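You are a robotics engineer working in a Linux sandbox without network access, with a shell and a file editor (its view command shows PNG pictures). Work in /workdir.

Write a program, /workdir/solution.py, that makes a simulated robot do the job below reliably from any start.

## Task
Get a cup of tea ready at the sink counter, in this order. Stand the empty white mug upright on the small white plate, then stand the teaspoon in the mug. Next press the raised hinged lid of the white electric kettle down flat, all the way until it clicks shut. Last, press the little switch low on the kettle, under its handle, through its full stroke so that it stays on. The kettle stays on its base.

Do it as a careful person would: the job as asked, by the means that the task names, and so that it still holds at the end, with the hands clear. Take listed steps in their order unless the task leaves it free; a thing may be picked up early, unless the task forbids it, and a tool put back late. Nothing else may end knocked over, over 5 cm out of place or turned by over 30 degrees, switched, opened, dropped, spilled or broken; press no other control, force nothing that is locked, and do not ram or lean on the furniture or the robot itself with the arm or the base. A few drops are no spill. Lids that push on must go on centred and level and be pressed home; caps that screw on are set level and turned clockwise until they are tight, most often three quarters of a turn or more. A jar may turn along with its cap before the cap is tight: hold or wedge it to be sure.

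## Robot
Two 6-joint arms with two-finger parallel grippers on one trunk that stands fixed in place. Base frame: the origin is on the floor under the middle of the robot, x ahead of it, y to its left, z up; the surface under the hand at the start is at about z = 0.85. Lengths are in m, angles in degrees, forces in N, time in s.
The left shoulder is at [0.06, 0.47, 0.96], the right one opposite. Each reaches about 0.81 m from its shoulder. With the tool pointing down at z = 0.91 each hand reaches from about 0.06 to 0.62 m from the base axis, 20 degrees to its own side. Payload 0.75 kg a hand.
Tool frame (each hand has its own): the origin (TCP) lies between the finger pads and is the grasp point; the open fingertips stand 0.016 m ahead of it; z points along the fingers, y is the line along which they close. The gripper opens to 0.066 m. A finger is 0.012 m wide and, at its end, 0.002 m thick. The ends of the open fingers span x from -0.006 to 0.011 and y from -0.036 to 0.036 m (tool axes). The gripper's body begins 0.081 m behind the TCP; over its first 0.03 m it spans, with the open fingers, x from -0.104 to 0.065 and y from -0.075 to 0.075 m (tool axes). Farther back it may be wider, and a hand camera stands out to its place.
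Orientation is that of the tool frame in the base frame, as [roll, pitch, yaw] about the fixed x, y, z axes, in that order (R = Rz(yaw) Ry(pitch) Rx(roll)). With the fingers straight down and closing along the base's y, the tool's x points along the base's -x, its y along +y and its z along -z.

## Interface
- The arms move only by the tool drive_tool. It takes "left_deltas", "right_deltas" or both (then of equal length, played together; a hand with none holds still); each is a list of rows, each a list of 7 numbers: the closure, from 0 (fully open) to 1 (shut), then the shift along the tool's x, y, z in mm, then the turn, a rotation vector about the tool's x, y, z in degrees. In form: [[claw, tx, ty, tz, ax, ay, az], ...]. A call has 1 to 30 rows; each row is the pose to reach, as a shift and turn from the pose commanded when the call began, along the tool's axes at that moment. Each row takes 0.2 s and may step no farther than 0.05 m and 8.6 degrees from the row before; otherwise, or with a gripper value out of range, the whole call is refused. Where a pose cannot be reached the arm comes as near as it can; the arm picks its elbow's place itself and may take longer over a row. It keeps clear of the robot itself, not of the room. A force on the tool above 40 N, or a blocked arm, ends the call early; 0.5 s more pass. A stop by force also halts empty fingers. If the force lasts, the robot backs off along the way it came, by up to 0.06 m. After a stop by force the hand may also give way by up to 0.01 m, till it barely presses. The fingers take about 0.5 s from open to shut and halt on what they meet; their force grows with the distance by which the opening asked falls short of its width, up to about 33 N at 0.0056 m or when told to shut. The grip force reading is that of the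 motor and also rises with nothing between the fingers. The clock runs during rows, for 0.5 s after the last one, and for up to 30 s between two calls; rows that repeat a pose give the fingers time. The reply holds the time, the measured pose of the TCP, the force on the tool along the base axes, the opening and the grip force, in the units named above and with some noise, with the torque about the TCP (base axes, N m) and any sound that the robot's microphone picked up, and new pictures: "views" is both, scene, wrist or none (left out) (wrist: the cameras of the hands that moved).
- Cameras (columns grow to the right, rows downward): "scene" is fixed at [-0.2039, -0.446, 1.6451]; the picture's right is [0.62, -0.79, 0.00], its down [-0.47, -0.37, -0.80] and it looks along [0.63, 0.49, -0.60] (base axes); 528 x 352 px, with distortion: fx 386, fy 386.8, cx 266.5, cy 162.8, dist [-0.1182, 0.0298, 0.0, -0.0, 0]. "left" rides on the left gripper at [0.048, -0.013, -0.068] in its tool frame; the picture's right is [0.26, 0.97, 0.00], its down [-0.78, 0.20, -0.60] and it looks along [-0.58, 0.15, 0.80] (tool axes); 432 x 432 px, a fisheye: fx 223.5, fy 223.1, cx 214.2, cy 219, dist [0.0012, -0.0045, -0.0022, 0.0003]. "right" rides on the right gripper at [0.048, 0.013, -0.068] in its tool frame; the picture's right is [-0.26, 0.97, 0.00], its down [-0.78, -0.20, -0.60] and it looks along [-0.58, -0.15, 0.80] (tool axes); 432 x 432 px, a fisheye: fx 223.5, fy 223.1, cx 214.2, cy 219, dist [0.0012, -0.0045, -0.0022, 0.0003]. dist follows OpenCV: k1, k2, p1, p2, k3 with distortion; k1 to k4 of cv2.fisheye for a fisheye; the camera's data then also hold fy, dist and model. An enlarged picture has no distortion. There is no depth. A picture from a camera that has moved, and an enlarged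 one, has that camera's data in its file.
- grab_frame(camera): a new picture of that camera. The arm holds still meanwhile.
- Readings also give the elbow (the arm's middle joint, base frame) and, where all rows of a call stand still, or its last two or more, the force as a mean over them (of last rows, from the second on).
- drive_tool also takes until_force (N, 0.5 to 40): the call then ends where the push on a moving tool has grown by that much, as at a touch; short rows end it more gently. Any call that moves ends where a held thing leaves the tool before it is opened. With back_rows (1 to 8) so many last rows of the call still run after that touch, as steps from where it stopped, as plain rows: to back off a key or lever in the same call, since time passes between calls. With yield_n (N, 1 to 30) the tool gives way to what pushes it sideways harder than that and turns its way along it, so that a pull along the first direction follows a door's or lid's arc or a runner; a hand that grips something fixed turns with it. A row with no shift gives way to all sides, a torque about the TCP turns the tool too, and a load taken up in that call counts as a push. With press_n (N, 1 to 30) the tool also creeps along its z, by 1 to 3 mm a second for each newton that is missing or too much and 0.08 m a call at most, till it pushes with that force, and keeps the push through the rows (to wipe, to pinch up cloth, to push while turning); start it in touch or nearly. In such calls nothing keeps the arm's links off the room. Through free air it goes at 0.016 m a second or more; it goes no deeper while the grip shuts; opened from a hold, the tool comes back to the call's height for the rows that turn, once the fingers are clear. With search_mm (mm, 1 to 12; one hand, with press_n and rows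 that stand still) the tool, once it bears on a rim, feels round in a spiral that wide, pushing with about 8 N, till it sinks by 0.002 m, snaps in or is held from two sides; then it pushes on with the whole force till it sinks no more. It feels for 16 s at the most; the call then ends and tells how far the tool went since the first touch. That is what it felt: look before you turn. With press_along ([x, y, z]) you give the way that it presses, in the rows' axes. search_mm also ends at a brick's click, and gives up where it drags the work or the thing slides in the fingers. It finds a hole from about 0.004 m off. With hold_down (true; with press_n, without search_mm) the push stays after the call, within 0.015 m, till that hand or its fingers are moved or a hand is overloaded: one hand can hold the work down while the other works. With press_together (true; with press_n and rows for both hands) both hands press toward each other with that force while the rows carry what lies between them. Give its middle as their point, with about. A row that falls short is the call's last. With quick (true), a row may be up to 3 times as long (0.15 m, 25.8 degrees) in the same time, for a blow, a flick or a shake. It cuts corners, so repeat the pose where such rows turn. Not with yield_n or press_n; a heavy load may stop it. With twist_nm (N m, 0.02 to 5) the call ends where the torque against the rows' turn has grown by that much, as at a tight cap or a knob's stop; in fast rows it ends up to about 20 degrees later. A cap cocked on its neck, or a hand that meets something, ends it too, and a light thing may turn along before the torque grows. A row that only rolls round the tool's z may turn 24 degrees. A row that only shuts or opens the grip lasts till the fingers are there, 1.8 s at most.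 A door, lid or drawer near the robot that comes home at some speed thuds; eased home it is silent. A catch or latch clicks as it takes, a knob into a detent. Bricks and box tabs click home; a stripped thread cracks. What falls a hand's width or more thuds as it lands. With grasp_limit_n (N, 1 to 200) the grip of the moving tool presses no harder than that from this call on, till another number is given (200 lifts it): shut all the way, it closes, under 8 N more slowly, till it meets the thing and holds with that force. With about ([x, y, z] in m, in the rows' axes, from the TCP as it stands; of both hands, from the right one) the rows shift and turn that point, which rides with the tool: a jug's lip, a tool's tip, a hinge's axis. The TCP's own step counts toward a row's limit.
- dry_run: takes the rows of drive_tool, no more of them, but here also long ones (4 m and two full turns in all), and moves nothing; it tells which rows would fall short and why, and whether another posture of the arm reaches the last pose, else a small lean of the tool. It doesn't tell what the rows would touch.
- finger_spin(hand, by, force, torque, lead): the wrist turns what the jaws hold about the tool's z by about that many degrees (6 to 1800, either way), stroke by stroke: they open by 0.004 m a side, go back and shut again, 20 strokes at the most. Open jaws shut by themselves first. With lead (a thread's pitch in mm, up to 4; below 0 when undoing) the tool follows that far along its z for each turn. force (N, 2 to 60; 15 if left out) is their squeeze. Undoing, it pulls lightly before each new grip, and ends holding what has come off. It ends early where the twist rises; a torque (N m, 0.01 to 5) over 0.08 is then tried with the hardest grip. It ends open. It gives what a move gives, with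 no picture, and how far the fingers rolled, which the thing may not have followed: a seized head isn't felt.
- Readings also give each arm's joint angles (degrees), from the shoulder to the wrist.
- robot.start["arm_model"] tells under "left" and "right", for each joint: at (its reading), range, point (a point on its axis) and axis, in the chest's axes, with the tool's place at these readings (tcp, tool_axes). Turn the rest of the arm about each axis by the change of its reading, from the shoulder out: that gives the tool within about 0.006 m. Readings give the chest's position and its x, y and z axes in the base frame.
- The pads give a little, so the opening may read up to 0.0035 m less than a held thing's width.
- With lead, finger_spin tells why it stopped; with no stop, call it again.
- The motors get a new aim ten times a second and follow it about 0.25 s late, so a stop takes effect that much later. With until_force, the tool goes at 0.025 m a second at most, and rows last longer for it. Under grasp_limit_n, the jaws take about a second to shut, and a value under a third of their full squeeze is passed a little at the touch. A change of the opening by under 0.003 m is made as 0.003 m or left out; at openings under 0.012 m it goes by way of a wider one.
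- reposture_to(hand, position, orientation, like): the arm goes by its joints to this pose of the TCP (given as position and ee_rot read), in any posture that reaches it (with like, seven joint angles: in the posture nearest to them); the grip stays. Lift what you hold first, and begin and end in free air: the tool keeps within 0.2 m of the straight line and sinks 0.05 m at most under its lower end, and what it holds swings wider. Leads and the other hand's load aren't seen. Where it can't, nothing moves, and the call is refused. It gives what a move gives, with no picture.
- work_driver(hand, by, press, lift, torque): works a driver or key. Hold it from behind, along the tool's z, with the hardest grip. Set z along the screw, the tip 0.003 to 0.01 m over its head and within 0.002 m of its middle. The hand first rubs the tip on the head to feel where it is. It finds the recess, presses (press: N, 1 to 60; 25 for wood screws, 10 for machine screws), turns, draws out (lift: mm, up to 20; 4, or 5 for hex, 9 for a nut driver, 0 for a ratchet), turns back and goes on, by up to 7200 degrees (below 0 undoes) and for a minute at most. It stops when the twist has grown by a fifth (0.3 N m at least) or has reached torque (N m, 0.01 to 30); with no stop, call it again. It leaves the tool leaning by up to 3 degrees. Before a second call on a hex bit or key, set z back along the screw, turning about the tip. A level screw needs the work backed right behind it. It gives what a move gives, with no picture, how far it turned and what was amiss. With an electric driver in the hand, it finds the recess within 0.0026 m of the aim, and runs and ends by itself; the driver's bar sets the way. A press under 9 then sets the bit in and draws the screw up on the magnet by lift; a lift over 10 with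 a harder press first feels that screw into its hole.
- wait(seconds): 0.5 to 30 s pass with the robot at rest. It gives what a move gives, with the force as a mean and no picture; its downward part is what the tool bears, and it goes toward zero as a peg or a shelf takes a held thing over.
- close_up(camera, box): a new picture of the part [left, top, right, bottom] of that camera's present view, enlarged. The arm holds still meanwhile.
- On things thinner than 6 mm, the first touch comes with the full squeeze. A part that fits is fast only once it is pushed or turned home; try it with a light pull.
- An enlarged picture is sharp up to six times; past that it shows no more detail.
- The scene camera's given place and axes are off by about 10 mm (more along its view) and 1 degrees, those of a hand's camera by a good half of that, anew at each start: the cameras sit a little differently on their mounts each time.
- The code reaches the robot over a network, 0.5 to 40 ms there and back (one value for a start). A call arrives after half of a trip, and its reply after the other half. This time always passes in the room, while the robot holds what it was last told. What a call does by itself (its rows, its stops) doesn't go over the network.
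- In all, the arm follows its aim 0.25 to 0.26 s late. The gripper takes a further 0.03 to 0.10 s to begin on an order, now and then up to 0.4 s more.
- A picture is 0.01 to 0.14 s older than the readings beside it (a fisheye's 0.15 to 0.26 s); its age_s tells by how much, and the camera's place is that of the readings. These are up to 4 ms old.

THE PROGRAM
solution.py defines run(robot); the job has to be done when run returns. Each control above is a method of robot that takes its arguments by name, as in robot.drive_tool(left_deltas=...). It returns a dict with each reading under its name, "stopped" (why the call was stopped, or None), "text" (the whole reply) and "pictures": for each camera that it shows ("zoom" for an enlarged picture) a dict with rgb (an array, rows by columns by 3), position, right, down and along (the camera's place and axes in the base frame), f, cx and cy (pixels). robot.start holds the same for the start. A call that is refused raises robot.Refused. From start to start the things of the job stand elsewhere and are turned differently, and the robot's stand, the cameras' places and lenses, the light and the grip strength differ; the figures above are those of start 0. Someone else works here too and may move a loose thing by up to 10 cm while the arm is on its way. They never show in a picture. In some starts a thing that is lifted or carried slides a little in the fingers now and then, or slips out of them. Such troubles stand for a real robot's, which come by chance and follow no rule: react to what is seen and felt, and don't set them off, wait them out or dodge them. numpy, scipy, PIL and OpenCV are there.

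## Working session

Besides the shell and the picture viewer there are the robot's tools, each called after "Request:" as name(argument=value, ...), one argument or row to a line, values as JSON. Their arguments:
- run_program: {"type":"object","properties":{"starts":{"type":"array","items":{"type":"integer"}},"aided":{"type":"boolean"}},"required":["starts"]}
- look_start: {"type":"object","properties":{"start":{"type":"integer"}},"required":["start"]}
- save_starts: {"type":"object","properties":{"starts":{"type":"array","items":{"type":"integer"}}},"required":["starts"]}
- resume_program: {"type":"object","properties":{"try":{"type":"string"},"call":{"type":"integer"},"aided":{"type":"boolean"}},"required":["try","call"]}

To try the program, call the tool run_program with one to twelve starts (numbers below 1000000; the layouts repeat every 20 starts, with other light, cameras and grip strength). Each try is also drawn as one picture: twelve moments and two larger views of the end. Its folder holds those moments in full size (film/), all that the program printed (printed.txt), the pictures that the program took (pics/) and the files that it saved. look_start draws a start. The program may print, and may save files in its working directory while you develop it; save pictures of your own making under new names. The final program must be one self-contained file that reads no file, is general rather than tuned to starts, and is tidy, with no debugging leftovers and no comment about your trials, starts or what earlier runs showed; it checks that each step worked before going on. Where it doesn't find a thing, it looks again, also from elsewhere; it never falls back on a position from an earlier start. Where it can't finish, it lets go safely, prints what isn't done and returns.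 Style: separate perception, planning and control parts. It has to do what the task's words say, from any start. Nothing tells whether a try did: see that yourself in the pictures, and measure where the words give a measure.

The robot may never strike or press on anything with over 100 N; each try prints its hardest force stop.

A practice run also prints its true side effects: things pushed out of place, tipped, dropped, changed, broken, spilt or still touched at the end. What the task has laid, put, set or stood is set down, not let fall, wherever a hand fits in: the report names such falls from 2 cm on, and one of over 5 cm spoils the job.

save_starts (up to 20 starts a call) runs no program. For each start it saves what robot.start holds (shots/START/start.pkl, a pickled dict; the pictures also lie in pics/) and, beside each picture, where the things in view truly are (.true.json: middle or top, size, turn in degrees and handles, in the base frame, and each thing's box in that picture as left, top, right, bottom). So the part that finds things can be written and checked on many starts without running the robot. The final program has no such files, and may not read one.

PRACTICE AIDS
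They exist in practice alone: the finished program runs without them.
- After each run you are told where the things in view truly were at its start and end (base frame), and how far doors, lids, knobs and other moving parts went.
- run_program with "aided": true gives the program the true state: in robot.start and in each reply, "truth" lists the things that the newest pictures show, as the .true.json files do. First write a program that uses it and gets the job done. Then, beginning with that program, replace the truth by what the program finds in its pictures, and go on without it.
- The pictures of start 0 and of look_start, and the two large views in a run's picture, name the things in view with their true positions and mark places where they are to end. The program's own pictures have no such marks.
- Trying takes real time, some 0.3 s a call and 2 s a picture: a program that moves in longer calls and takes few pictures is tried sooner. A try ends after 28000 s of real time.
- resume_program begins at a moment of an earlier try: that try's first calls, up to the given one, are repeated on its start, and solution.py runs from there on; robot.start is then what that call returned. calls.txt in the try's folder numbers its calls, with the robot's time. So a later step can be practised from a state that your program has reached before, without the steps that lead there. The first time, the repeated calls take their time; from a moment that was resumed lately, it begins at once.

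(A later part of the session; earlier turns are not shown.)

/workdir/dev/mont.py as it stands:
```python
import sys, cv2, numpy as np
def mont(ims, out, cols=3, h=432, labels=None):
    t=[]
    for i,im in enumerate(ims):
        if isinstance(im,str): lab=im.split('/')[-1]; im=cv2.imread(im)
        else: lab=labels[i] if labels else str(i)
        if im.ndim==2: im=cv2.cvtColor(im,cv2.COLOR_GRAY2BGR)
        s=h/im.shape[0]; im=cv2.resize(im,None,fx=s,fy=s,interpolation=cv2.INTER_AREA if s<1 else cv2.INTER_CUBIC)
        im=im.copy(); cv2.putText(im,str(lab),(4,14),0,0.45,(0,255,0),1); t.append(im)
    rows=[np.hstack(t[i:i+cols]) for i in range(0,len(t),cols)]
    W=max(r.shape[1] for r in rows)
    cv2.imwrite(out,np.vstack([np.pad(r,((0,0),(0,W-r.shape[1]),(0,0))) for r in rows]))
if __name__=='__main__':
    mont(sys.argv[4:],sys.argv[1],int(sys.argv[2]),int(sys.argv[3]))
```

```bash
cd /workdir && cat src/q_job.py
```

```text
# ======================================================================================
# The job
# ======================================================================================

ATTEMPTS = 4
LOOKOUTS = {"left": [(0.34, 0.22, -35), (0.30, 0.05, -55)],
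            "right": [(0.34, -0.35, 25), (0.30, -0.12, 50)]}
LOOKOUT_Z = 1.05
CLOSE_LOOKOUTS = np.array([(0.44, -0.33, 1.07), (0.28, -0.30, 1.07), (0.28, -0.12, 1.07),
                           (0.42, -0.14, 1.07), (0.42, 0.08, 1.07), (0.28, 0.08, 1.07)])
COUNTER_GRID = Grid((0.27, -0.54), (0.66, 0.40), 0.00125)
SPOON_GRID = Grid((0.13, -0.54), (0.66, 0.25), 0.00125)
KETTLE_GRID = Grid((0.33, -0.45), (0.65, 0.35), 0.015)


def lookout_poses(side):
    return [Pose(np.array([x, y, LOOKOUT_Z]), tilted(heading, 0)) for x, y, heading in LOOKOUTS[side]]


class Job:
    def __init__(self, robot):
        self.scene = SceneCamera(robot)
        self.arms = {side: Arm(robot, side) for side in SHOULDER}
        self.first_views = {side: View.of(robot.start["pictures"][side]) for side in SHOULDER}
        self.room = room_blocks(None)
        self.counter = self.kettle = self.plate = self.mug = self.spoon = None
        self.tiles = self.earlier_tiles = None
        self.lid = LID_OPEN

    # ---- getting about

    def blocks(self, touching=None, without=None):
        """What the arms have to keep clear of. A spoon not seen lying may stand in the mug."""
        blocks = list(self.room)
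        if self.kettle is not None and without != "kettle":
            blocks += kettle_blocks(self.kettle, self.lid, touching == "kettle")
        if self.plate is not None:
            blocks.append(plate_block(self.plate, touching == "plate"))
        if self.mug is not None and without != "mug":
            blocks += mug_blocks(self.mug, touching == "mug")
        if self.spoon is not None and without != "spoon":
            blocks += spoon_blocks(self.spoon)
        if self.spoon is None and self.mug is not None and without not in ("mug", "spoon"):
            blocks.append(standing_spoon_block(self.mug))
        return blocks

    def go_home(self, arm):
        if arm.is_parked:
            arm.unpark()
        elif not arm.is_home:
            arm.travel(HOME, self.blocks())

    def clear_the_view(self):
        """Takes both arms from between the fixed camera and the counter."""
        for arm in self.arms.values():
            if not arm.is_parked:
                self.go_home(arm)
                if self.scene.view.pose.p[1] * OUTWARD[arm.side] > 0:
                    arm.park()

    def take_arm(self, side):
        """Gives this arm, ready to go, with the other one out of its way."""
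        for arm in self.arms.values():
            if arm.is_parked == (arm.side == side):
                self.go_home(arm)
        return self.arms[side]

    # ---- finding things

    def look_out(self, side):
        """This hand's views of the counter, one after the other."""
        arm = self.take_arm(side)
        arm.open_to(FULL_OPENING)
        for pose in lookout_poses(side):
            arm.travel_to(pose, self.blocks())
            yield arm.picture() if self.counter is None else arm.sight(self.counter)
        self.go_home(arm)

    def look_from(self, place):
        """A hand's view down from this place, or None if no hand gets there."""
        look = plan_look_from(place, self.blocks())
        if look is None:
            return None
        side, pose = look
        arm = self.take_arm(side)
        arm.open_to(FULL_OPENING)
        arm.travel_to(pose, self.blocks())
        return arm.sight(self.counter)

    def calibrate_hand(self, side):
        """Finds how the hand's camera sits, and gives its views of the counter."""
        arm = self.arms[side]
        views = [self.first_views[side], *self.look_out(side)]
        arm.mount = calibrate_mount(views, arm.opening, arm.given_mount) or arm.given_mount
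        return [view.at(view.pose @ arm.given_mount.inverse() @ arm.mount) for view in views]

    def survey(self):
        """Maps the counter and finds the kettle on it."""
        right, left = self.calibrate_hand("right"), self.calibrate_hand("left")
        self.clear_the_view()
        self.counter = self.scene.map_counter(self.scene.tiles(), right + left[1:])
        sighting = self.counter.locate(right[0])
        self.room = room_blocks(None if sighting is None else find_jug_flank(sighting.view))
        self.locate_kettle()
        self.find_crockery(self.counter.tiles)
        self.earlier_tiles = self.tiles
        self.spoon = self.any_spoon_in(self.tiles)

    def search(self, name, finder, views, sides=("right", "left")):
        """What finder finds in these views, or else in the hands' views from their lookouts."""
        hands = ([view] for side in sides for view in self.look_out(side))
        for some in chain([views], hands):
            found = finder(some)
            if found is not None:
                return found
        raise Trouble(f"the {name} was not found")

    def locate_kettle(self):
        """Finds the kettle with the fixed camera, or else with both hands."""
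        self.clear_the_view()
        place = search_kettle([self.scene.picture()], KETTLE_GRID)
        kettle = find_kettle([self.scene.close_up(box_around(place, 0.12, 0.30))], place)
        if kettle is None:
            views = [view for side in SHOULDER for view in self.look_out(side)]
            kettle = find_kettle(views, search_kettle(views, KETTLE_GRID))
        if kettle is None:
            raise Trouble("the kettle was not found")
        self.kettle = kettle

    def mug_in(self, views):
        """The mug: on the plate, on the counter, or else leaning on the plate."""
        return (find_mug(views, Grid.around(self.plate, 0.05), self.plate[2] + PLATE_FLOOR)
                or find_mug(views, COUNTER_GRID)
                or find_leaning_mug(views, self.plate))

    def lying_spoon_in(self, views):
        return (self.spoon and refind_spoon(views, self.spoon)) or self.any_spoon_in(views)

    def any_spoon_in(self, views):
        """The lying spoon, likelier where the counter has changed since the mug was set down."""
        return find_spoon(views, SPOON_GRID, self.plate,
                          lambda spoon: lies_on_change(spoon, self.earlier_tiles, self.tiles))

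    def comb_for_spoon(self):
        """The lying spoon, which the hands look for from close above the counter."""
        for view in filter(None, map(self.look_from, CLOSE_LOOKOUTS)):
            spoon = self.any_spoon_in([view])
            if spoon is not None:
                return spoon
        raise Trouble("the spoon was not found")

    def note_mug(self, mug):
        """Takes in a new sighting; a handle that does not show is as before if the mug is."""
        if mug.handle is None and self.mug and level_distance(mug.rim, self.mug.rim) < 0.015:
            mug = replace(mug, handle=self.mug.handle)
        self.mug = mug

    def find_crockery(self, tiles=None):
        """Finds the plate and the mug in these close-ups, or in new ones."""
        self.clear_the_view()
        self.tiles = tiles or self.scene.tiles()
        self.plate = self.search("plate", lambda views: find_rim(
            views, PLATE_RIM, COUNTER_GRID, least=0.6), self.tiles)
        self.note_mug(self.search("mug", self.mug_in, self.tiles, ("left", "right")))

    def mug_is_on_plate(self):
        return level_distance(self.mug.foot, self.plate) < 0.016 and self.mug.lean == UPRIGHT

    def follow_mug(self, view, reach):
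        """Finds the mug in a hand's view, near where it is taken to be."""
        mug = refind_mug(view, self.mug, reach)
        if mug is None:
            raise Trouble("the mug is not where it was")
        self.note_mug(mug if reach > 0.02 else replace(mug, handle=self.mug.handle))

    def follow_plate(self):
        """Looks for the plate past the arm, and gives how far it has shifted, if it shows."""
        seen = find_rim([self.scene.close_up(box_around(self.plate, 0.19))], PLATE_RIM,
                        Grid.around(self.plate, 0.19, 0.00125), least=0.33)
        shift = np.zeros(3) if seen is None else seen - self.plate
        self.plate = self.plate + shift
        if np.linalg.norm(shift) > 0.025:
            raise Trouble("the plate is not where it was")
        return shift

    # ---- the mug

    def stand_mug_on_plate(self):
        for _ in range(ATTEMPTS + 2):
            if not self.mug_is_on_plate():
                self.attempt(self.move_mug)
                self.find_crockery()
                self.earlier_tiles = self.tiles
        if not self.mug_is_on_plate():
            raise Trouble("the mug did not come to stand on the plate")

    def move_mug(self):
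        arm, move = self.hover_over_mug()
        held = self.pick_mug(arm, move)
        _, path = plan_carry(move.side, move.grip, (self.mug.foot, move.pick_heading),
                             (move.target, move.place_heading), self.blocks(without="mug"))
        arm.lift_to(path[0])
        for first in range(1, len(path), 3):
            held = self.mug_in_hand(arm, held)
            arm.glide([at_carry_height(pose, held) for pose in path[first - 1:first + 3]])
        self.set_mug_down(arm, move, held)

    def hover_over_mug(self):
        """Plans the mug's move and brings the hand over it, anew if it stands otherwise."""
        for _ in range(4):
            move = plan_mug_onto_plate(self.mug, self.plate, self.blocks(without="mug"))
            if move is None:
                raise Trouble("the mug is out of reach")
            arm, planned = self.take_arm(move.side), self.mug
            arm.open_to(FULL_OPENING)
            arm.travel_to(holding(move.grip, self.mug, move.pick_heading).shifted(0.10 * UP),
                          self.blocks())
            self.follow_mug(arm.sight(self.counter), 0.12)
            if (level_distance(self.mug.rim, planned.rim) < 0.012
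                    and pinch_is_free(move.grip, move.pick_heading, self.mug)):
                return arm, move
        raise Trouble("the mug does not stay in its place")

    def pick_mug(self, arm, move):
        """Pinches the mug's wall; gives the pose of its rim in the tool."""
        arm.open_to(PINCH_OPENING)
        for above, reach in ((0.045, 0.02), (0.026, 0.012), (0.0, 0.008)):
            arm.settle(holding(move.grip, self.mug, move.pick_heading, above))
            self.follow_mug(arm.sight(self.counter), reach)
        arm.settle(holding(move.grip, self.mug, move.pick_heading), 0.002)
        arm.grasp()
        return arm.pose.inverse() @ self.mug.frame()

    def mug_in_hand(self, arm, held):
        """The pose of the held mug's rim in the tool, as the hand's camera now shows it."""
        view = arm.sight(self.counter)
        rim = refind_rim(view, MUG_RIM, arm.pose @ held)
        if rim is None:
            raise Trouble("the mug is not in the hand")
        return arm.pose.inverse() @ rim

    def set_mug_down(self, arm, move, held):
        target, axes = move.target, holding(move.grip, Mug(move.target), move.place_heading).R
        target = target + self.follow_plate()
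        for height in (0.014, 0.005):
            held = self.mug_in_hand(arm, held)
            arm.settle(upright_over(axes, held, target + height * UP))
        if not arm.press_down(0.016, 0.004):
            raise Trouble("the mug did not meet anything")
        swing = move.place_heading - move.pick_heading
        self.mug = Mug(target, None if self.mug.handle is None else self.mug.handle + swing)
        arm.open_to(0.012)
        arm.open_to(0.030)
        arm.glide([arm.pose.shifted(0.06 * UP)], 0.008)

    # ---- the spoon

    def stand_spoon_in_mug(self):
        for attempts_left in range(ATTEMPTS + 2, -1, -1):
            self.stand_mug_on_plate()
            self.spoon = self.spoon and refind_spoon(self.tiles, self.spoon)
            if self.spoon is None:
                if self.spoon_is_in_mug():
                    return
                self.spoon = self.any_spoon_in(self.tiles) or self.comb_for_spoon()
            if attempts_left:
                self.attempt(self.move_spoon)
                self.find_crockery()
        raise Trouble("the spoon did not come to stand in the mug")

    def spoon_is_in_mug(self):
        view = self.look_from(self.mug.rim + 0.17 * UP)
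        if view is None:
            raise Trouble("no hand can look into the mug")
        self.follow_mug(view, 0.02)
        return not mug_is_empty(view, self.mug)

    def move_spoon(self):
        arm, move = self.hover_over_spoon()
        self.pick_spoon(arm, move.pick)
        held = arm.pose.inverse() @ self.spoon if move.aside else spoon_in_hand(arm.pose)
        arm.load, self.spoon = spoon_balls(held), None
        arm.lift_to(move.pick.shifted(0.04 * UP))
        if move.aside:
            self.lay_spoon_aside(arm, held, move.aside)
        else:
            self.put_spoon_in(arm, held)

    def plan_spoon(self):
        """The spoon's move into the mug or, if it lies awkwardly for that, to a free spot."""
        blocks = self.blocks(without="spoon")
        move = ((lies_flat(self.spoon)
                 and plan_spoon_into_mug(self.spoon, self.mug, blocks, self.blocks("mug", "spoon")))
                or plan_spoon_aside(self.spoon, blocks)
                or plan_spoon_aside(self.spoon, self.blocks("plate", "spoon")))
        if move is None:
            raise Trouble("the spoon is out of reach")
        return move

    def hover_over_spoon(self):
        """Plans the spoon's move and brings the hand over it, anew if it lies otherwise."""
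        for _ in range(4):
            move, planned = self.plan_spoon(), self.spoon
            arm = self.take_arm(move.side)
            arm.open_to(FULL_OPENING)
            arm.travel_to(move.pick.shifted(0.07 * UP), self.blocks())
            seen = self.lying_spoon_in([arm.sight(self.counter)])
            self.spoon = seen or self.comb_for_spoon()
            if seen and is_near(seen, planned, 0.008, 5):
                return arm, replace(move, pick=seen @ planned.inverse() @ move.pick)
        raise Trouble("the spoon does not stay in its place")

    def pick_spoon(self, arm, pick):
        """Lowers the fingers on both sides of the spoon's handle and pinches it."""
        arm.settle(pick.shifted(0.045 * UP))
        if refind_spoon([arm.sight(self.counter)], self.spoon) is None:
            raise Trouble("the spoon is not where it was")
        arm.open_to(PINCH_OPENING)
        arm.settle(pick.shifted(0.010 * UP))
        arm.sight(self.counter)
        arm.settle(pick.shifted(0.005 * UP))
        below = 0.001 if lies_flat(self.spoon) else 0.005
        for _ in range(3):
            arm.press_down(arm.pose.p[2] - pick.p[2] + below, 0.0025, step=0.002)
            if arm.pose.p[2] - pick.p[2] < 0.0022:
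                break
        arm.grasp()
        self.check_grip(arm)

    def check_grip(self, arm):
        if not arm.is_holding:
            raise Trouble("the spoon is not in the hand")

    def lay_spoon_aside(self, arm, held, pose):
        arm.travel_to(pose.shifted(0.025 * UP), self.blocks(without="spoon"))
        self.check_grip(arm)
        arm.set_down()
        self.spoon = pose @ held
        arm.glide([arm.pose.shifted(0.06 * UP)], 0.008)

    def put_spoon_in(self, arm, held):
        blocks = self.blocks(without="spoon")
        way = plan_spoon_axes(arm.side, held, self.mug, self.blocks("mug", "spoon"), arm.joints[5])
        if way is None:
            raise Trouble("the mug is out of the spoon's reach")
        _, axes = way
        lookout = spoon_lookout(axes, self.mug)
        arm.roll_if_clear(joints_for(arm.side, lookout)[5], blocks)
        arm.travel_to(lookout, blocks)
        self.check_grip(arm)
        self.follow_mug(arm.sight(self.counter), 0.015)
        over, inside, floor = spoon_path(axes, held, self.mug)
        arm.travel_to(over.shifted(0.025 * UP), blocks)
        arm.settle(over, 0.002)
        self.check_grip(arm)
        arm.glide([inside, floor.shifted(0.012 * UP)], 0.008)
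        arm.settle(floor.shifted(0.007 * UP), 0.002, 0.008)
        arm.press_down(0.008, 0.002, step=0.002)
        arm.open_to(0.03)
        arm.glide([arm.pose.shifted(-0.07 * axes[:, 2] + 0.02 * UP)], 0.008)

    # ---- the kettle

    def face_kettle(self, push):
        """Looks at the kettle with the hand that will push it, and shuts the fingers."""
        arm = self.take_arm(push.side)
        arm.open_to(FULL_OPENING)
        heading = heading_of(-self.kettle.R[:, 0]) + push.flank * 62
        place = self.kettle.apply([0.07, 0, 0.225]) - 0.20 * level(heading)
        arm.travel_to(Pose(place, tilted(heading, 15)), self.blocks())
        view = arm.sight(self.counter)
        kettle = refine_kettle([view], self.kettle)
        if kettle is None:
            self.locate_kettle()
            raise Trouble("the kettle is not where it was")
        self.kettle = kettle
        return arm, view

    def shut_lid(self):
        for arm in self.arms.values():
            arm.sounds.clear()
        if not any(self.attempt(self.press_lid) for _ in range(ATTEMPTS)):
            raise Trouble("the kettle's lid did not click shut")

    def press_lid(self):
        """Tips the lid over and presses it home; tells whether it is shut."""
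        push = plan_lid_push(self.kettle, self.blocks(without="kettle")
                             + kettle_blocks(self.kettle, 0, True))
        if push is None:
            raise Trouble("the kettle's lid is out of reach")
        arm, _ = self.face_kettle(push)
        arm.open_to(0)
        arm.travel_to(lid_push_pose(push, self.kettle, LID_OPEN, 0.045), self.blocks())
        arm.glide([lid_push_pose(push, self.kettle, angle) for angle in range(88, 7, -10)], 0.006)
        self.lid = 0.0
        arm.settle(lid_push_pose(push, self.kettle, 8), 0.003)
        arm.press_down(0.03, 0.034, arm.heard_click)
        arm.glide([lid_push_pose(push, self.kettle, 0, 0.045)], 0.008)
        _, view = self.face_kettle(push)
        self.lid = lid_angle(view, self.kettle)
        return self.lid < (15 if arm.heard_click() else 3)

    def switch_on(self):
        if not any(self.attempt(self.press_switch) for _ in range(ATTEMPTS)):
            raise Trouble("the kettle's switch did not stay on")

    def press_switch(self):
        """Presses the switch down; tells whether its lamp stays lit."""
        push = plan_switch_push(self.kettle, self.blocks("kettle"))
        if push is None:
            raise Trouble("the kettle's switch is out of reach")
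        arm = self.take_arm(push.side)
        arm.open_to(FULL_OPENING)
        arm.travel_to(switch_push_pose(push, self.kettle, 0.006, 0.10), self.blocks())
        arm.sight(self.counter)
        arm.open_to(0)
        arm.settle(switch_push_pose(push, self.kettle, 0.006, 0.035))
        arm.sight(self.counter)
        arm.settle(switch_push_pose(push, self.kettle, 0.006, 0.020))
        arm.settle(switch_push_pose(push, self.kettle, 0.006), 0.002, 0.005)
        arm.sounds.clear()
        arm.press_down(0.026, 0.030, arm.heard_click)
        arm.glide([switch_push_pose(push, self.kettle, 0.002, 0.005),
                   switch_push_pose(push, self.kettle, 0.004, 0.08)], 0.008)
        _, view = self.face_kettle(push)
        return lamp_is_lit(view, self.kettle)

    # ---- trouble, and the end

    def attempt(self, move):
        """Gives what the move gives, or None after letting go because of trouble in it."""
        try:
            return move()
        except Trouble as trouble:
            print(f"Beginning this step again, because {trouble}.")
            self.let_go()
            return None

    def let_go(self):
        """Puts back what a hand still holds, and draws the hands away from things."""
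        for arm in self.arms.values():
            if arm.is_holding:
                arm.put_back()
            if not (arm.is_home or arm.is_parked):
                with suppress(Trouble):
                    arm.back_off(0.07)

    def check_crockery(self):
        """Looks whether mug and spoon still stand as they should, and sets them right if not."""
        self.find_crockery()
        self.stand_spoon_in_mug()

    def withdraw(self):
        with suppress(Trouble):
            self.let_go()
        for arm in self.arms.values():
            with suppress(Trouble):
                self.go_home(arm)


def run(robot):
    job = Job(robot)
    steps = [("finding the things", job.survey),
             ("standing the mug on the plate", job.stand_mug_on_plate),
             ("standing the spoon in the mug", job.stand_spoon_in_mug),
             ("shutting the kettle's lid", job.shut_lid),
             ("switching the kettle on", job.switch_on),
             ("making sure of mug and spoon", job.check_crockery)]
    for index, (_, step) in enumerate(steps):
        try:
            step()
        except (Trouble, robot.Refused) as trouble:
            print(f"Not done, because {trouble}: " + "; ".join(name for name, _ in steps[index:]))
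            break
    else:
        print("Done: mug on the plate, spoon in the mug, lid shut, kettle on.")
    job.withdraw()
```

```bash
cd /workdir && ls runs/023_start7 && cat runs/023_start7/printed.txt | head -40 && head -150 runs/023_start7/notes.txt | cut -c1-200
```

```text
calls.txt
film
film.png
notes.txt
pics
printed.txt
rec.pkl
solution.py
Beginning this step again, because the right arm met something, or lost what it held.
Beginning this step again, because the right arm met something, or lost what it held.
Beginning this step again, because the spoon is not where it was.
Beginning this step again, because the spoon is not in the hand.
Beginning this step again, because the spoon is not in the hand.
Beginning this step again, because the spoon is not in the hand.
Beginning this step again, because the spoon is not in the hand.
Beginning this step again, because the spoon is not in the hand.
Beginning this step again, because the spoon is not in the hand.
Beginning this step again, because the spoon is not in the hand.
Beginning this step again, because the spoon is not in the hand.
[9] mount [-2.2, -0.8, 6.4, 0.3, -0.4, 0.1]
[18] mount [-0.3, -0.6, 1.6, -0.4, 0.1, 0.5]
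[24] scene [7.2, 6.1, -18.5, 0.5, 0.7, 0.7]
[24] find_jug_flank -0.513
[26] refine_kettle P[580.8, -26.7, 850.0]h-79z[0.0, 0.0, 1.0]
[26] find_kettle P[580.8, -26.7, 850.0]h-79z[0.0, 0.0, 1.0]
[26]   rim plate [350.3, -19.8, 850.0] [0.79, 1.0, 0.94]
[26]   rim mug  [0.0, 0.15, 0.21]
[26] find_mug None
[26]   rim mug  [0.0, 0.0, 0.97]
[26] find_mug Mug[512.3, 165.6, 850.0] 270.0 
[26]     match 1.85 [0, 0, 0, 0, 0, 2]
[26]     match 3.28 [0, 0, 0, 0, 0, -2]
[26] find_spoon P[464.4, -327.5, 850.0]h-122z[0.0, -0.0, 1.0]
[26] > stand_mug_on_plate
[26] plan_mug_onto_plate Move left tilt 18 y+1 top -54 -79 m0.85
[32]   sight l 338 [-3, 4, -1, 0, 1, -4] tip [541, 186, 1009] open 66.0
[32]   rim mug  [1.0]
[32] find_mug Mug[511.0, 164.8, 850.0] 270.0 
[41]   sight l 238 [-1, 0, 0, 0, 0, 0] tip [543, 181, 953] open 34.1
[41]   rim mug  [1.0]
[41] find_mug Mug[510.6, 164.6, 850.0] 270.0 
[44]   sight l 219 [0, 0, 0, 0, 0, 0] tip [543, 182, 933] open 34.1
[44]   rim mug  [1.0]
[44] find_mug Mug[510.5, 164.6, 850.0] 270.0 
[47]   sight l 165 [0, 0, 0, 0, 0, 0] tip [543, 182, 906] open 34.1
[47]   rim mug  [1.0]
[47] find_mug Mug[510.1, 164.5, 850.0] 270.0 
[51]   sight l 155 [1, 0, 0, 0, 0, 0] tip [544, 184, 941] open 4.6
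[51] held P[510.8, 164.9, 964.5]h0z[0.02, 0.02, 1.0] moved [-1.0, -0.9, 1.0, -0.8, 1.0, -0.0] 0.96 1
[54]   sight l 160 [-1, 1, 0, 0, 0, 0] tip [474, 132, 938] open 4.6
[54] held P[439.8, 118.6, 963.8]h-6z[-0.0, 0.03, 1.0] moved [0.8, 1.1, 1.6, -0.2, -1.2, -0.0] 0.92 1
[57]   sight l 130 [0, 1, 0, 0, 0, 0] tip [425, 82, 936] open 4.6
[57] held P[389.4, 71.8, 961.4]h-12z[-0.01, 0.02, 1.0] moved [0.2, 0.1, 0.4, 0.2, -0.2, -0.0] 0.94 1
[60]   sight l 136 [0, 0, 0, 0, 0, 0] tip [398, 32, 938] open 3.8
[60] held P[361.3, 25.5, 963.7]h-19z[0.0, 0.08, 1.0] moved [0.1, -1.1, -0.5, -3.5, 0.1, -0.0] 0.96 1
[62]   rim plate [350.3, -19.6, 850.0] [0.82]
[64]   sight l 155 [0, 0, 0, 0, 0, 0] tip [388, -20, 941] open 3.8
[64] held P[351.0, -22.9, 965.6]h-25z[0.02, 0.09, 1.0] moved [-0.0, -0.2, -0.2, -0.4, 0.5, -0.0] 0.96 1
[70]   sight l 108 [1, 0, 1, 0, 0, 0] tip [389, -14, 924] open 3.6
[70] held P[351.8, -19.2, 948.8]h-25z[-0.0, -0.01, 1.0] moved [0.2, -0.0, 0.4, 0.2, -0.2, -0.0] 0.96 1
[75] press 63.6 60.0/3 59.5/10 59.5/17
[84]   rim plate [350.3, -19.9, 850.0] [0.71, 0.89, 0.6]
[84]   rim mug  [0.58, 1.0, 1.0]
[84] find_mug Mug[350.9, -21.4, 856.0] 250.0 
[87]   rim plate [350.3, -19.9, 850.0] [0.71, 0.89, 0.6]
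[87]   rim mug  [0.58, 1.0, 1.0]
[87] find_mug Mug[350.9, -21.4, 856.0] 250.0 
[87] TRUTH teaspoon [0.466, -0.323, 0.853] -122.0 0 [0.85, 0.857]
[87] TRUTH small enamel plate [0.352, -0.018, 0.861] 117.0 2 [0.848, 0.874]
[87] plan_look_from (left, P[355.6, 7.0, 1025.4]h-99z[-0.04, -0.26, -0.97])
[94]   sight l 474 [1, 0, 0, 0, 0, 0] tip [357, -3, 1014] open 65.8
[94]   rim mug  [1.0]
[94] find_mug Mug[349.8, -22.2, 856.0] 250.0 
[94] mug_clutter 0.266
[94]     match 1.86 [-1, 0, 0, 0, 0, 2]
[94]     match 1.83 [1, 0, 0, 0, 0, -2]
[94]     match 3.28 [0, 0, 0, 0, 0, -1]
[94] find_spoon P[464.2, -326.6, 850.0]h-121z[0.0, -0.0, 1.0]
[94] SPOON true P[466.0, -323.0, 850.0]h-122z[0.0, -0.0, 1.0] seen [-2.0, -4.0, 0.0, 0.0, 0.0, 1.0]
[94] pick right at 103 skew 0 pitch 0 [22.0, 27.0, 90.0, -0.0, 63.0, 143.0] aside None
[106]   sight r 305 [-3, -7, 1, 2, 1, -4] tip [481, -297, 924] open 66.0
[106]     match 2.97 [0, -3, 0, 0, 0, -1]
[106] refind_spoon P[463.9, -329.4, 850.0]h-122z[0.0, 0.0, 1.0]
[110]   sight r 204 [0, 0, 0, 0, 0, 0] tip [485, -294, 895] open 66.0
[110]     match 3.07 [-1, 1, 0, 0, 0, -1]
[110] refind_spoon P[462.9, -328.7, 850.0]h-123z[0.0, 0.0, 1.0]
[114]   sight r 64 [0, 1, -1, 0, 0, 0] tip [485, -295, 858] open 34.1
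[121] press 4.2 0.5/6 0.4/6 0.3/7
[127] !! None stopped in row 7 (right hand): the held thing left the tool; the commanded pose is now the measured one
[127] PRINT Beginning this step again, because the right arm met something, or lost what it held.
[127] > let_go
[136]   rim plate [350.3, -19.9, 850.0] [0.71, 0.89, 0.6]
[136]   rim mug  [0.58, 1.0, 1.0]
[136] find_mug Mug[350.9, -21.4, 856.0] 250.0 
[136] TRUTH teaspoon [0.427, -0.182, 0.853] -73.0 0 [0.85, 0.857]
[136] TRUTH small enamel plate [0.352, -0.018, 0.861] 117.0 2 [0.848, 0.874]
[136]     match 1.82 [0, 0, 0, 0, 0, 1]
[136]     match 1.87 [-1, 0, 0, 0, 0, -1]
[136]     match 3.40 [0, -1, 0, 0, 0, -1]
[136] find_spoon P[425.2, -185.7, 850.0]h-73z[0.0, -0.0, 1.0]
[136] SPOON true P[427.0, -182.0, 850.0]h-73z[0.0, -0.0, 1.0] seen [-2.0, -4.0, 0.0, 0.0, 0.0, -0.0]
[136] pick right at 103 skew 0 pitch 0 [42.0, 30.0, 84.0, -0.0, 66.0, 115.0] aside None
[144]   sight r 322 [-1, 0, 1, 0, 0, 0] tip [409, -147, 920] open 65.8
[144]     match 3.04 [0, 0, 0, 0, 0, 0]
[144] refind_spoon P[425.2, -185.7, 850.0]h-73z[0.0, 0.0, 1.0]
[148]   sight r 251 [0, 0, 0, 0, 0, 0] tip [413, -147, 895] open 65.8
[148]     match 2.93 [0, -1, 0, 0, 0, -1]
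[148] refind_spoon P[425.6, -186.9, 850.0]h-74z[0.0, 0.0, 1.0]
[153]   sight r 80 [0, 0, 0, 0, 0, 0] tip [413, -147, 860] open 33.6
[163] press 6.2 0.5/6 0.3/17 0.1/18
[167] !! None stopped in row 7 (right hand): the held thing left the tool; the commanded pose is now the measured one
[167] PRINT Beginning this step again, because the right arm met something, or lost what it held.
[167] > let_go
[176]   rim plate [350.3, -19.9, 850.0] [0.69, 0.89, 0.67]
[176]   rim mug  [0.58, 0.99, 1.0]
[176] find_mug Mug[350.5, -21.0, 856.0] 250.0 
[176] TRUTH teaspoon [0.357, -0.104, 0.896] -87.0 44 [0.85, 0.941]
[176] TRUTH small enamel plate [0.352, -0.018, 0.861] 117.0 2 [0.848, 0.874]
[176]     match 1.85 [0, 0, 0, 0, 0, 1]
[176]     match 1.77 [0, 2, 0, 0, 0, -2]
[176]     match 1.73 [1, 0, 0, 0, 0, -1]
[176]     match 1.70 [0, -1, 0, 0, 0, -2]
[176]     match 1.33 [1, 1, 0, 0, 0, -1]
[176]     match 1.87 [0, 2, 0, 0, 0, -2]
[176]     match 1.55 [0, 0, 0, 0, 0, -1]
[176]     match 1.55 [1, 1, 0, 0, 0, -1]
[176]     match 1.71 [0, 0, 0, 0, 0, 0]
[176]     match 1.34 [0, 1, 0, 0, 0, 1]
[176]     match 1.70 [1, 0, 0, 0, 0, 0]
[176]     match 2.03 [0, 0, 0, 0, 0, 0]
[176]     match 1.90 [0, 1, 0, 0, 0, 3]
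[176]     match 1.26 [0, -2, 0, 0, 0, -3]
[176] find_spoon P[356.1, -182.3, 850.0]h84z[0.0, 0.0, 1.0]
[176] SPOON true P[357.0, -104.0, 866.7]h-87z[0.02, -0.32, 0.95] seen [-1.0, -78.0, -17.0, -1.0, -28.0, 169.0]
[176] pick right at 103 skew 0 pitch 0 [41.0, 15.0, 108.0, 0.0, 56.0, -43.0] aside None
[184]   sight r 266 [1, 3, 1, 0, 0, 0] tip [353, -222, 918] open 66.0
[184]     match 1.80 [1, 0, 0, 0, 0, 6]
[184] refind_spoon P[357.4, -182.3, 850.0]h90z[0.0, 0.0, 1.0]
[184] pick right at 103 skew 0 pitch 0 [40.0, 16.0, 108.0, 0.0, 56.0, -50.0] aside None
[188]   sight r 247 [0, 0, 0, 0, 0, 0] tip [356, -226, 918] open 66.0
[188]     match 1.85 [1, 0, 0, 0, 0, 2]
[188] refind_spoon P[358.6, -182.3, 850.0]h92z[0.0, 0.0, 1.0]
[192]   sight r 180 [0, 0, 0, 0, 0, 0] tip [360, -223, 894] open 66.0
[192]     match 1.65 [0, 0, 0, 0, 0, -1]
[192] refind_spoon None
[192] PRINT Beginning this step again, because the spoon is not where it was.
[192] > let_go
[201]   rim plate [350.3, -19.9, 850.0] [0.69, 0.89, 0.67]
[201]   rim mug  [0.58, 0.99, 1.0]
[201] find_mug Mug[350.5, -21.0, 856.0] 250.0 
[201] TRUTH teaspoon [0.357, -0.104, 0.896] -87.0 44 [0.85, 0.941]
[201] TRUTH small enamel plate [0.352, -0.018, 0.861] 117.0 2 [0.848, 0.874]
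[201]     match 1.82 [1, 0, 0, 0, 0, -2]
[201]     match 1.85 [-1, 1, 0, 0, 0, 2]
[201]     match 1.75 [1, 0, 0, 0, 0, -1]
[201]     match 1.31 [0, 0, 0, 0, 0, -1]
[201]     match 1.68 [0, 0, 0, 0, 0, 0]
[201]     match 1.80 [0, 0, 0, 0, 0, 0]
[201]     match 1.78 [1, 2, 0, 0, 0, -1]
[201]     match 1.57 [0, 1, 0, 0, 0, 1]
[201]     match 1.36 [0, 1, 0, 0, 0, 1]
[201]     match 1.71 [1, 0, 0, 0, 0, 0]
[201]     match 1.75 [0, 0, 0, 0, 0, 0]
[201]     match 2.06 [0, 0, 0, 0, 0, 0]
[201]     match 1.81 [0, 0, 0, 0, 0, 0]
[201]     match 1.30 [0, -2, 0, 0, 0, -3]
[201] find_spoon P[356.1, -182.3, 850.0]h84z[0.0, 0.0, 1.0]
[201] SPOON true P[357.0, -104.0, 866.7]h-87z[0.02, -0.32, 0.95] seen [-1.0, -78.0, -17.0, -1.0, -28.0, 169.0]
[201] pick right at 103 skew 0 pitch 0 [41.0, 15.0, 108.0, 0.0, 56.0, -43.0] aside None
```

```bash
cd /workdir && cat dev/lib.py dev/trace.py dev/drop.py dev/mk.sh dev/t34.py
```

```text
import glob, sys, json, pickle, time
sys.path.insert(0,'/workdir/dev')
for f in sorted(glob.glob('/workdir/src/*.py')):
    exec(compile(open(f).read(), f, 'exec'))
from logs import *
from mont import mont
np.set_printoptions(precision=3, suppress=True, linewidth=170)
def read_pose(r,h): return Pose(np.array(r[h+'_position']), Rotation.from_euler('xyz', r[h+'_ee_rot'], degrees=True).as_matrix())
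def bgr(a): return np.clip(a,0,255).astype(np.uint8)[...,::-1].copy()
def truth(start): return {t['name']:t for t in start['truth']}
def draw(im, uv, col=(0,255,0), s=1, r=0):
    for u in np.reshape(uv,(-1,2)):
        if np.isfinite(u).all() and np.abs(u).max()<1e4: cv2.circle(im,(int(round((u[0]+.5)*s-.5)),int(round((u[1]+.5)*s-.5))),r,col,-1)
    return im
def big(view, s=2): return cv2.resize(bgr(view.rgb),None,fx=s,fy=s,interpolation=cv2.INTER_CUBIC)
def levelled(run):
    import os
    s,log=load(run); f=f'/workdir/runs/{run}/lev.pkl'
    tiles=[View.of(p) for r,p in pics(log,'tile')]; given=tiles[0].pose
    hv=[(tag,list(r['pictures'])[0],View.of(list(r['pictures'].values())[0])) for tag,r in log if tag in('fing','kv','mv')]
    if os.path.exists(f): p,R,H=pickle.load(open(f,'rb')); pose=Pose(p,R); H=[Pose(*x) for x in H]
    else:
        use=[View.of(s['pictures']['right']),hv[0][2],hv[7][2]]; pose=given
        for it in range(2):
            M=CounterMap([t.at(pose) for t in tiles]); pose=level_scene(pose,given,[M.locate(v) for v in use],[v.pose for v in use])
        M=CounterMap([t.at(pose) for t in tiles]); H=[M.locate(v).view.pose for _,_,v in hv]
        pickle.dump((pose.p,pose.R,[(x.p,x.R) for x in H]),open(f,'wb'))
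    return s,log,pose,[t.at(pose) for t in tiles],[(a,b,v.at(x)) for (a,b,v),x in zip(hv,H)]
RUNS3=('003_start0','003_start6','003_start11','003_start13')
def rec(run):
    return pickle.load(open(f'/workdir/runs/{run}/rec.pkl','rb'))
def rec_views(run):
    """(call number, camera, View placed as the program had it, opening)"""
    s,log,keeps=rec(run); scene=None; out=[]
    sc=[k for k in keeps if k[0]=='scene']
    scene=Pose(*sc[-1][2][0]) if sc else None
    mounts={k[2][0]:Pose(*k[2][1]) for k in keeps if k[0]=='mount'}
    hv={k[1]:k[2] for k in keeps if k[0]=='view'}
    for i,(name,kw,r) in enumerate(log,1):
        for cam,p in (r.get('pictures') or {}).items():
            v=View.of(p); cam=kw.get('camera',cam)
            if cam=='scene': out.append((i,cam,v.at(scene) if scene else v,None))
            elif i in hv: out.append((i,cam,replace(v.at(Pose(*hv[i][1])),hidden=finger_mask(v,mounts[cam],hv[i][2]) if cam in mounts else None),hv[i][2]))
            else: out.append((i,cam,v,r.get(cam+'_gripper_width')))
    return out
def kept(run,name): return [(k[1],k[2]) for k in rec(run)[2] if k[0]==name]
def spoons():
    return [(r,k,[View(v[0].astype(np.float32),Pose(v[1],v[2]),v[3],v[4],v[5],v[6],None if v[7] is None else v[7].astype(np.float32)) for v in vs],Pose(*P)) for r,k,vs,P in pickle.load(open('/workdir/dev/spoons.pkl','rb'))]
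def unpack(v): return View(v[0].astype(np.float32),Pose(v[1],v[2]),v[3],v[4],v[5],v[6],None if v[7] is None else v[7].astype(np.float32))
def spoon_cases(pat='*'):
    for f in sorted(glob.glob(f'/workdir/dev/sp/{pat}.pkl')):
        old,L=pickle.load(open(f,'rb')); old=[unpack(v) for v in old]
        for c,k,V,P,pl in L: yield f.split('/')[-1][:-4],c,k,[unpack(v) for v in V],Pose(*P),pl,old
# ---- dev tracing (not part of the final program)
def _fmt(x):
    if isinstance(x, Pose): return 'P' + str(np.round(1000 * x.p, 1).tolist()) + 'h%.0f' % heading_of(x.R[:, 0]) + 'z' + str(np.round(x.R[:, 2], 2).tolist())
    if isinstance(x, Mug): return 'Mug%s %s %s' % (np.round(1000 * x.foot, 1).tolist(), x.handle, '' if x.lean == UPRIGHT else np.round(x.lean))
    if isinstance(x, MugMove): return 'Move %s tilt %.0f y%+.0f %s %.0f %.0f m%.2f' % (x.side, angle_between(x.grip.R[:, 2], -UP), np.sign(x.grip.p[1]), 'top' if x.grip.R[0, 0] > 0 else 'und', x.pick_heading, x.place_heading, x.merit)
    if isinstance(x, np.ndarray): return str(np.round(x * (1000 if x.size == 3 else 1), 1).tolist()) if x.size < 7 else 'arr'
    if isinstance(x, (float, np.floating)): return '%.3g' % x
    if isinstance(x, tuple): return '(' + ', '.join(_fmt(y) for y in x) + ')'
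    if isinstance(x, (View, Arm, list)): return type(x).__name__
    return str(x)[:90]
def _trace(owner, name, before=False):
    f = getattr(owner, name) if owner else globals()[name]
    def g(*a, **k):
        if before: note('>', name, *[_fmt(x) for x in a[1:] if isinstance(x, (Trouble, str))])
        out = f(*a, **k)
        if not before: note(name, _fmt(out))
        return out
    setattr(owner, name, g) if owner else globals().__setitem__(name, g)
for _n in ('find_kettle', 'refine_kettle', 'find_jug_flank', 'find_mug', 'find_spoon', 'refind_spoon', 'find_leaning_mug', 'mug_clutter', 'plan_look_from', 'plan_mug_onto_plate', 'plan_lid_push', 'plan_switch_push', 'lid_angle', 'lamp_is_lit'): _trace(None, _n)
for _n in ('stand_mug_on_plate', 'stand_spoon_in_mug', 'shut_lid', 'switch_on', 'let_go', 'withdraw'): _trace(Job, _n, True)
def _wrap(owner, name):
    def deco(g):
        f = getattr(owner, name) if owner else globals()[name]
        h = lambda *a, **k: g(f, *a, **k)
        setattr(owner, name, h) if owner else globals().__setitem__(name, h)
    return deco
_SH = []
@_wrap(None, 'fit_rim')
def _(f, *a, **k):
    out = f(*a, **k); _SH.append(round(float(out[1]), 2)); return out
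@_wrap(None, 'find_rim')
def _(f, views, rim, *a, **k):
    del _SH[:]; out = f(views, rim, *a, **k); note('  rim', 'plate' if rim is PLATE_RIM else 'mug', _fmt(out) if rim is PLATE_RIM else '', _SH); return out
@_wrap(None, 'refind_rim')
def _(f, view, rim, guess):
    del _SH[:]; out = f(view, rim, guess); note('held', _fmt(out), 'moved', out and np.round(guess.step_to(out) * [1000, 1000, 1000, 1, 1, 1], 1), max(_SH), len(_SH)); return out
@_wrap(None, 'calibrate_mount')
def _(f, views, opening, given):
    out = f(views, opening, given); note('mount', out and np.round(given.step_to(out) * [1000, 1000, 1000, 1, 1, 1], 1)); return out
_N = [0]
@_wrap(CounterMap, 'locate')
def _(f, *a, **k):
    out = f(*a, **k); _N[0] = out and len(out.points); return out
@_wrap(SceneCamera, 'map_counter')
def _(f, s, *a):
    out = f(s, *a); keep('scene', s.view.pose); note('scene', np.round(s.given_pose.step_to(s.view.pose) * [1000, 1000, 1000, 1, 1, 1], 1)); return out
@_wrap(Arm, 'sight')
def _(f, a, *r, **k):
    before = a.pose; v = f(a, *r, **k); keep('view', a.side, v.pose, a.opening); keep('mount', a.side, a.mount)
    note('  sight', a.side[0], _N[0], np.round(before.step_to(a.pose) * [1000, 1000, 1000, 1, 1, 1]).astype(int), 'tip', np.round(1000 * a.pose.apply(FINGERTIP)).astype(int), 'open %.1f' % (1000 * a.opening)); return v
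@_wrap(Arm, 'press_down')
def _(f, a, *r, **k):
    z = []; g = a.glide
    def glide(*x): g(*x); z.append('%.1f/%.0f%s' % (1000 * (a.pose.apply(FINGERTIP)[2] - COUNTER_Z), a.reply[a.side + '_wrist_force'][2], '*' if a.reply.get('heard') else ''))
    z0 = a.pose.apply(FINGERTIP)[2]; a.glide = glide
    try: return f(a, *r, **k)
    finally: del a.glide; note('press %.1f' % (1000 * (z0 - COUNTER_Z)), ' '.join(z))
@_wrap(Arm, '_send')
def _(f, a, rows, **k):
    f(a, rows, **k)
    if a.reply.get('heard') or a.reply['stopped']: note('!!', a.reply.get('heard'), a.reply['stopped'])
@_wrap(None, 'best_match')
def _(f, views, guesses, *a, **k):
    out = f(views, guesses, *a, **k)
    if len(guesses) < 60: note('    match %.2f' % out[0], np.round(guesses[len(guesses) // 2].step_to(out[1]) * [1000, 1000, 1000, 1, 1, 1]).astype(int))
    return out
@_wrap(Job, 'any_spoon_in')
def _(f, s, views):
    out = f(s, views)
    if out: keep('spoon', out)
    return out
@_wrap(Job, 'spoon_is_in_mug')
def _(f, s):
    out = f(s); keep('inmug', s.mug.foot, out); return out
@_wrap(Job, 'plan_spoon')
def _(f, s):
    p = f(s); note('pick', p.side, 'at %.0f' % (62.5 - 1000 * s.spoon.inverse().apply(p.pick.apply(FINGERTIP))[0]), 'skew %.0f' % wrap(heading_of(np.cross(p.pick.R[:, 1], UP)) - heading_of(s.spoon.R[:, 0])), 'pitch %.0f' % angle_between(p.pick.R[:, 2], -UP), np.round(joints_for(p.side, p.pick)), 'aside', _fmt(p.aside)); return p
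@_wrap(Arm, '_drive')
def _(f, a, path, hold):
    q0 = a.joints; f(a, path, hold)
    if hold: keep('drive', a.side, q0, np.array(path[-1]), a.joints, len(path))
def print(*a):
    note('PRINT', *a); __import__('builtins').print(*a)
# ---- dev only: lets go of things in mid-carry, to practise the recovery
_MODE = 'MODE'
_rng = None
def _truth(name):
    for _, _, r in _REC.log[::-1]:
        for t in r.get('truth') or []:
            if t['name'] == name: return t
def _tell(job):
    for name in ('teaspoon', 'white mug', 'small enamel plate'):
        t = _truth(name); keep('truth', name, t)
        if t and name != ('white mug' if _MODE == 'spoon' else 'teaspoon'): note('TRUTH', name, t['centre'], t.get('yaw'), t.get('tilt'), t.get('foot_top_z'))
def _spoon_drops(job):
    job.stand_mug_on_plate()
    follow = Arm.follow; state = {}
    def f(a, path):
        if len(a.load) and 'd' in state:
            for k, q in enumerate(path):
                if level_distance(a.pose_at(q).apply(a.load[2][:3]), job.plate) < state['d']:
                    del state['d']; follow(a, path[:k + 1]); a.open_to(0.03); raise Trouble('dev drop')
        follow(a, path)
    Arm.follow = f
    put = Job.put_spoon_in
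    def g(s, *a):
        if state.setdefault('n', 0) < 4: state['n'] += 1; state['d'] = _rng.uniform(0.055, 0.13)
        try: put(s, *a)
        finally: state.pop('d', None)
    Job.put_spoon_in = g
    for k in range(11):
        job.find_crockery(); keep('tiles', job.plate, job.mug.foot); _tell(job)
        job.spoon = None
        if k == 0 or level_distance(_truth('teaspoon')['centre'], job.mug.foot) < 0.035:
            job.spoon_is_in_mug()
            if k: break
        t = _truth('teaspoon'); true = resting_spoon(np.array(t['centre']) + 0.0445 * level(t['yaw']), t['yaw'], job.plate)
        seen = job.lying_spoon_in(job.tiles) or job.comb_for_spoon()
        note('SPOON', 'true', _fmt(true), 'seen', seen and np.round(true.step_to(seen) * [1000, 1000, 1000, 1, 1, 1]))
        job.spoon = seen
        job.attempt(job.move_spoon)
def _mug_drops(job):
    job.stand_mug_on_plate()
    down = Job.set_mug_down
    def drop(s, arm, move, held):
        arm.open_to(0.02); s.mug = Mug(move.target); raise Trouble('dev drop')
    plan = plan_mug_onto_plate
    def anywhere(mug, plate, blocks):
        for _ in range(6):
            target = plate + _rng.uniform(0.035, 0.105) * level(_rng.uniform(40, 150) * _rng.choice([1, 1, -1]))
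            moves = [m for m in (plan_mug_move(side, mug, target, blocks) for side in SHOULDER) if m]
            if moves:
                best = max(moves, key=lambda m: m.merit); note('to', _fmt(best), _fmt(target - plate)); state['m'] = best; return best
    state = {}
    Job.set_mug_down = drop; globals()['plan_mug_onto_plate'] = anywhere
    for k in range(5):
        job.attempt(job.move_mug)
        try: job.find_crockery()
        finally: keep('tiles', job.plate, job.mug.foot); _tell(job)
    Job.set_mug_down = down; globals()['plan_mug_onto_plate'] = plan
    job.stand_mug_on_plate(); _tell(job)
def run(robot):
    global _rng
    _rng = np.random.default_rng(int(1e5 * abs(robot.start['pictures']['scene']['position'][0])))
    job = Job(robot); job.survey()
    try: (_spoon_drops if _MODE == 'spoon' else _mug_drops)(job)
    except Trouble as t: print('ended:', t)
    job.withdraw()
#!/bin/bash
cd /workdir; cat src/*.py "$@" dev/trace.py dev/rec.py > solution.py; python -m py_compile solution.py && python -m pyflakes solution.py 2>/dev/null | head
exec(open('/workdir/dev/lib.py').read())
ims=[];lab=[]
for a in sys.argv[1:]:
    run,ii=a.split(':'); vs={i:v for i,c,v,o in rec_views(run)}
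    for i in ii.split(','): ims.append(bgr(vs[int(i)].rgb)); lab.append(run[4:]+':'+i)
mont(ims,'/workdir/view/a.png',3 if len(ims)!=4 and len(ims)<7 else 4,480 if len(ims)<7 else 400,lab)
```

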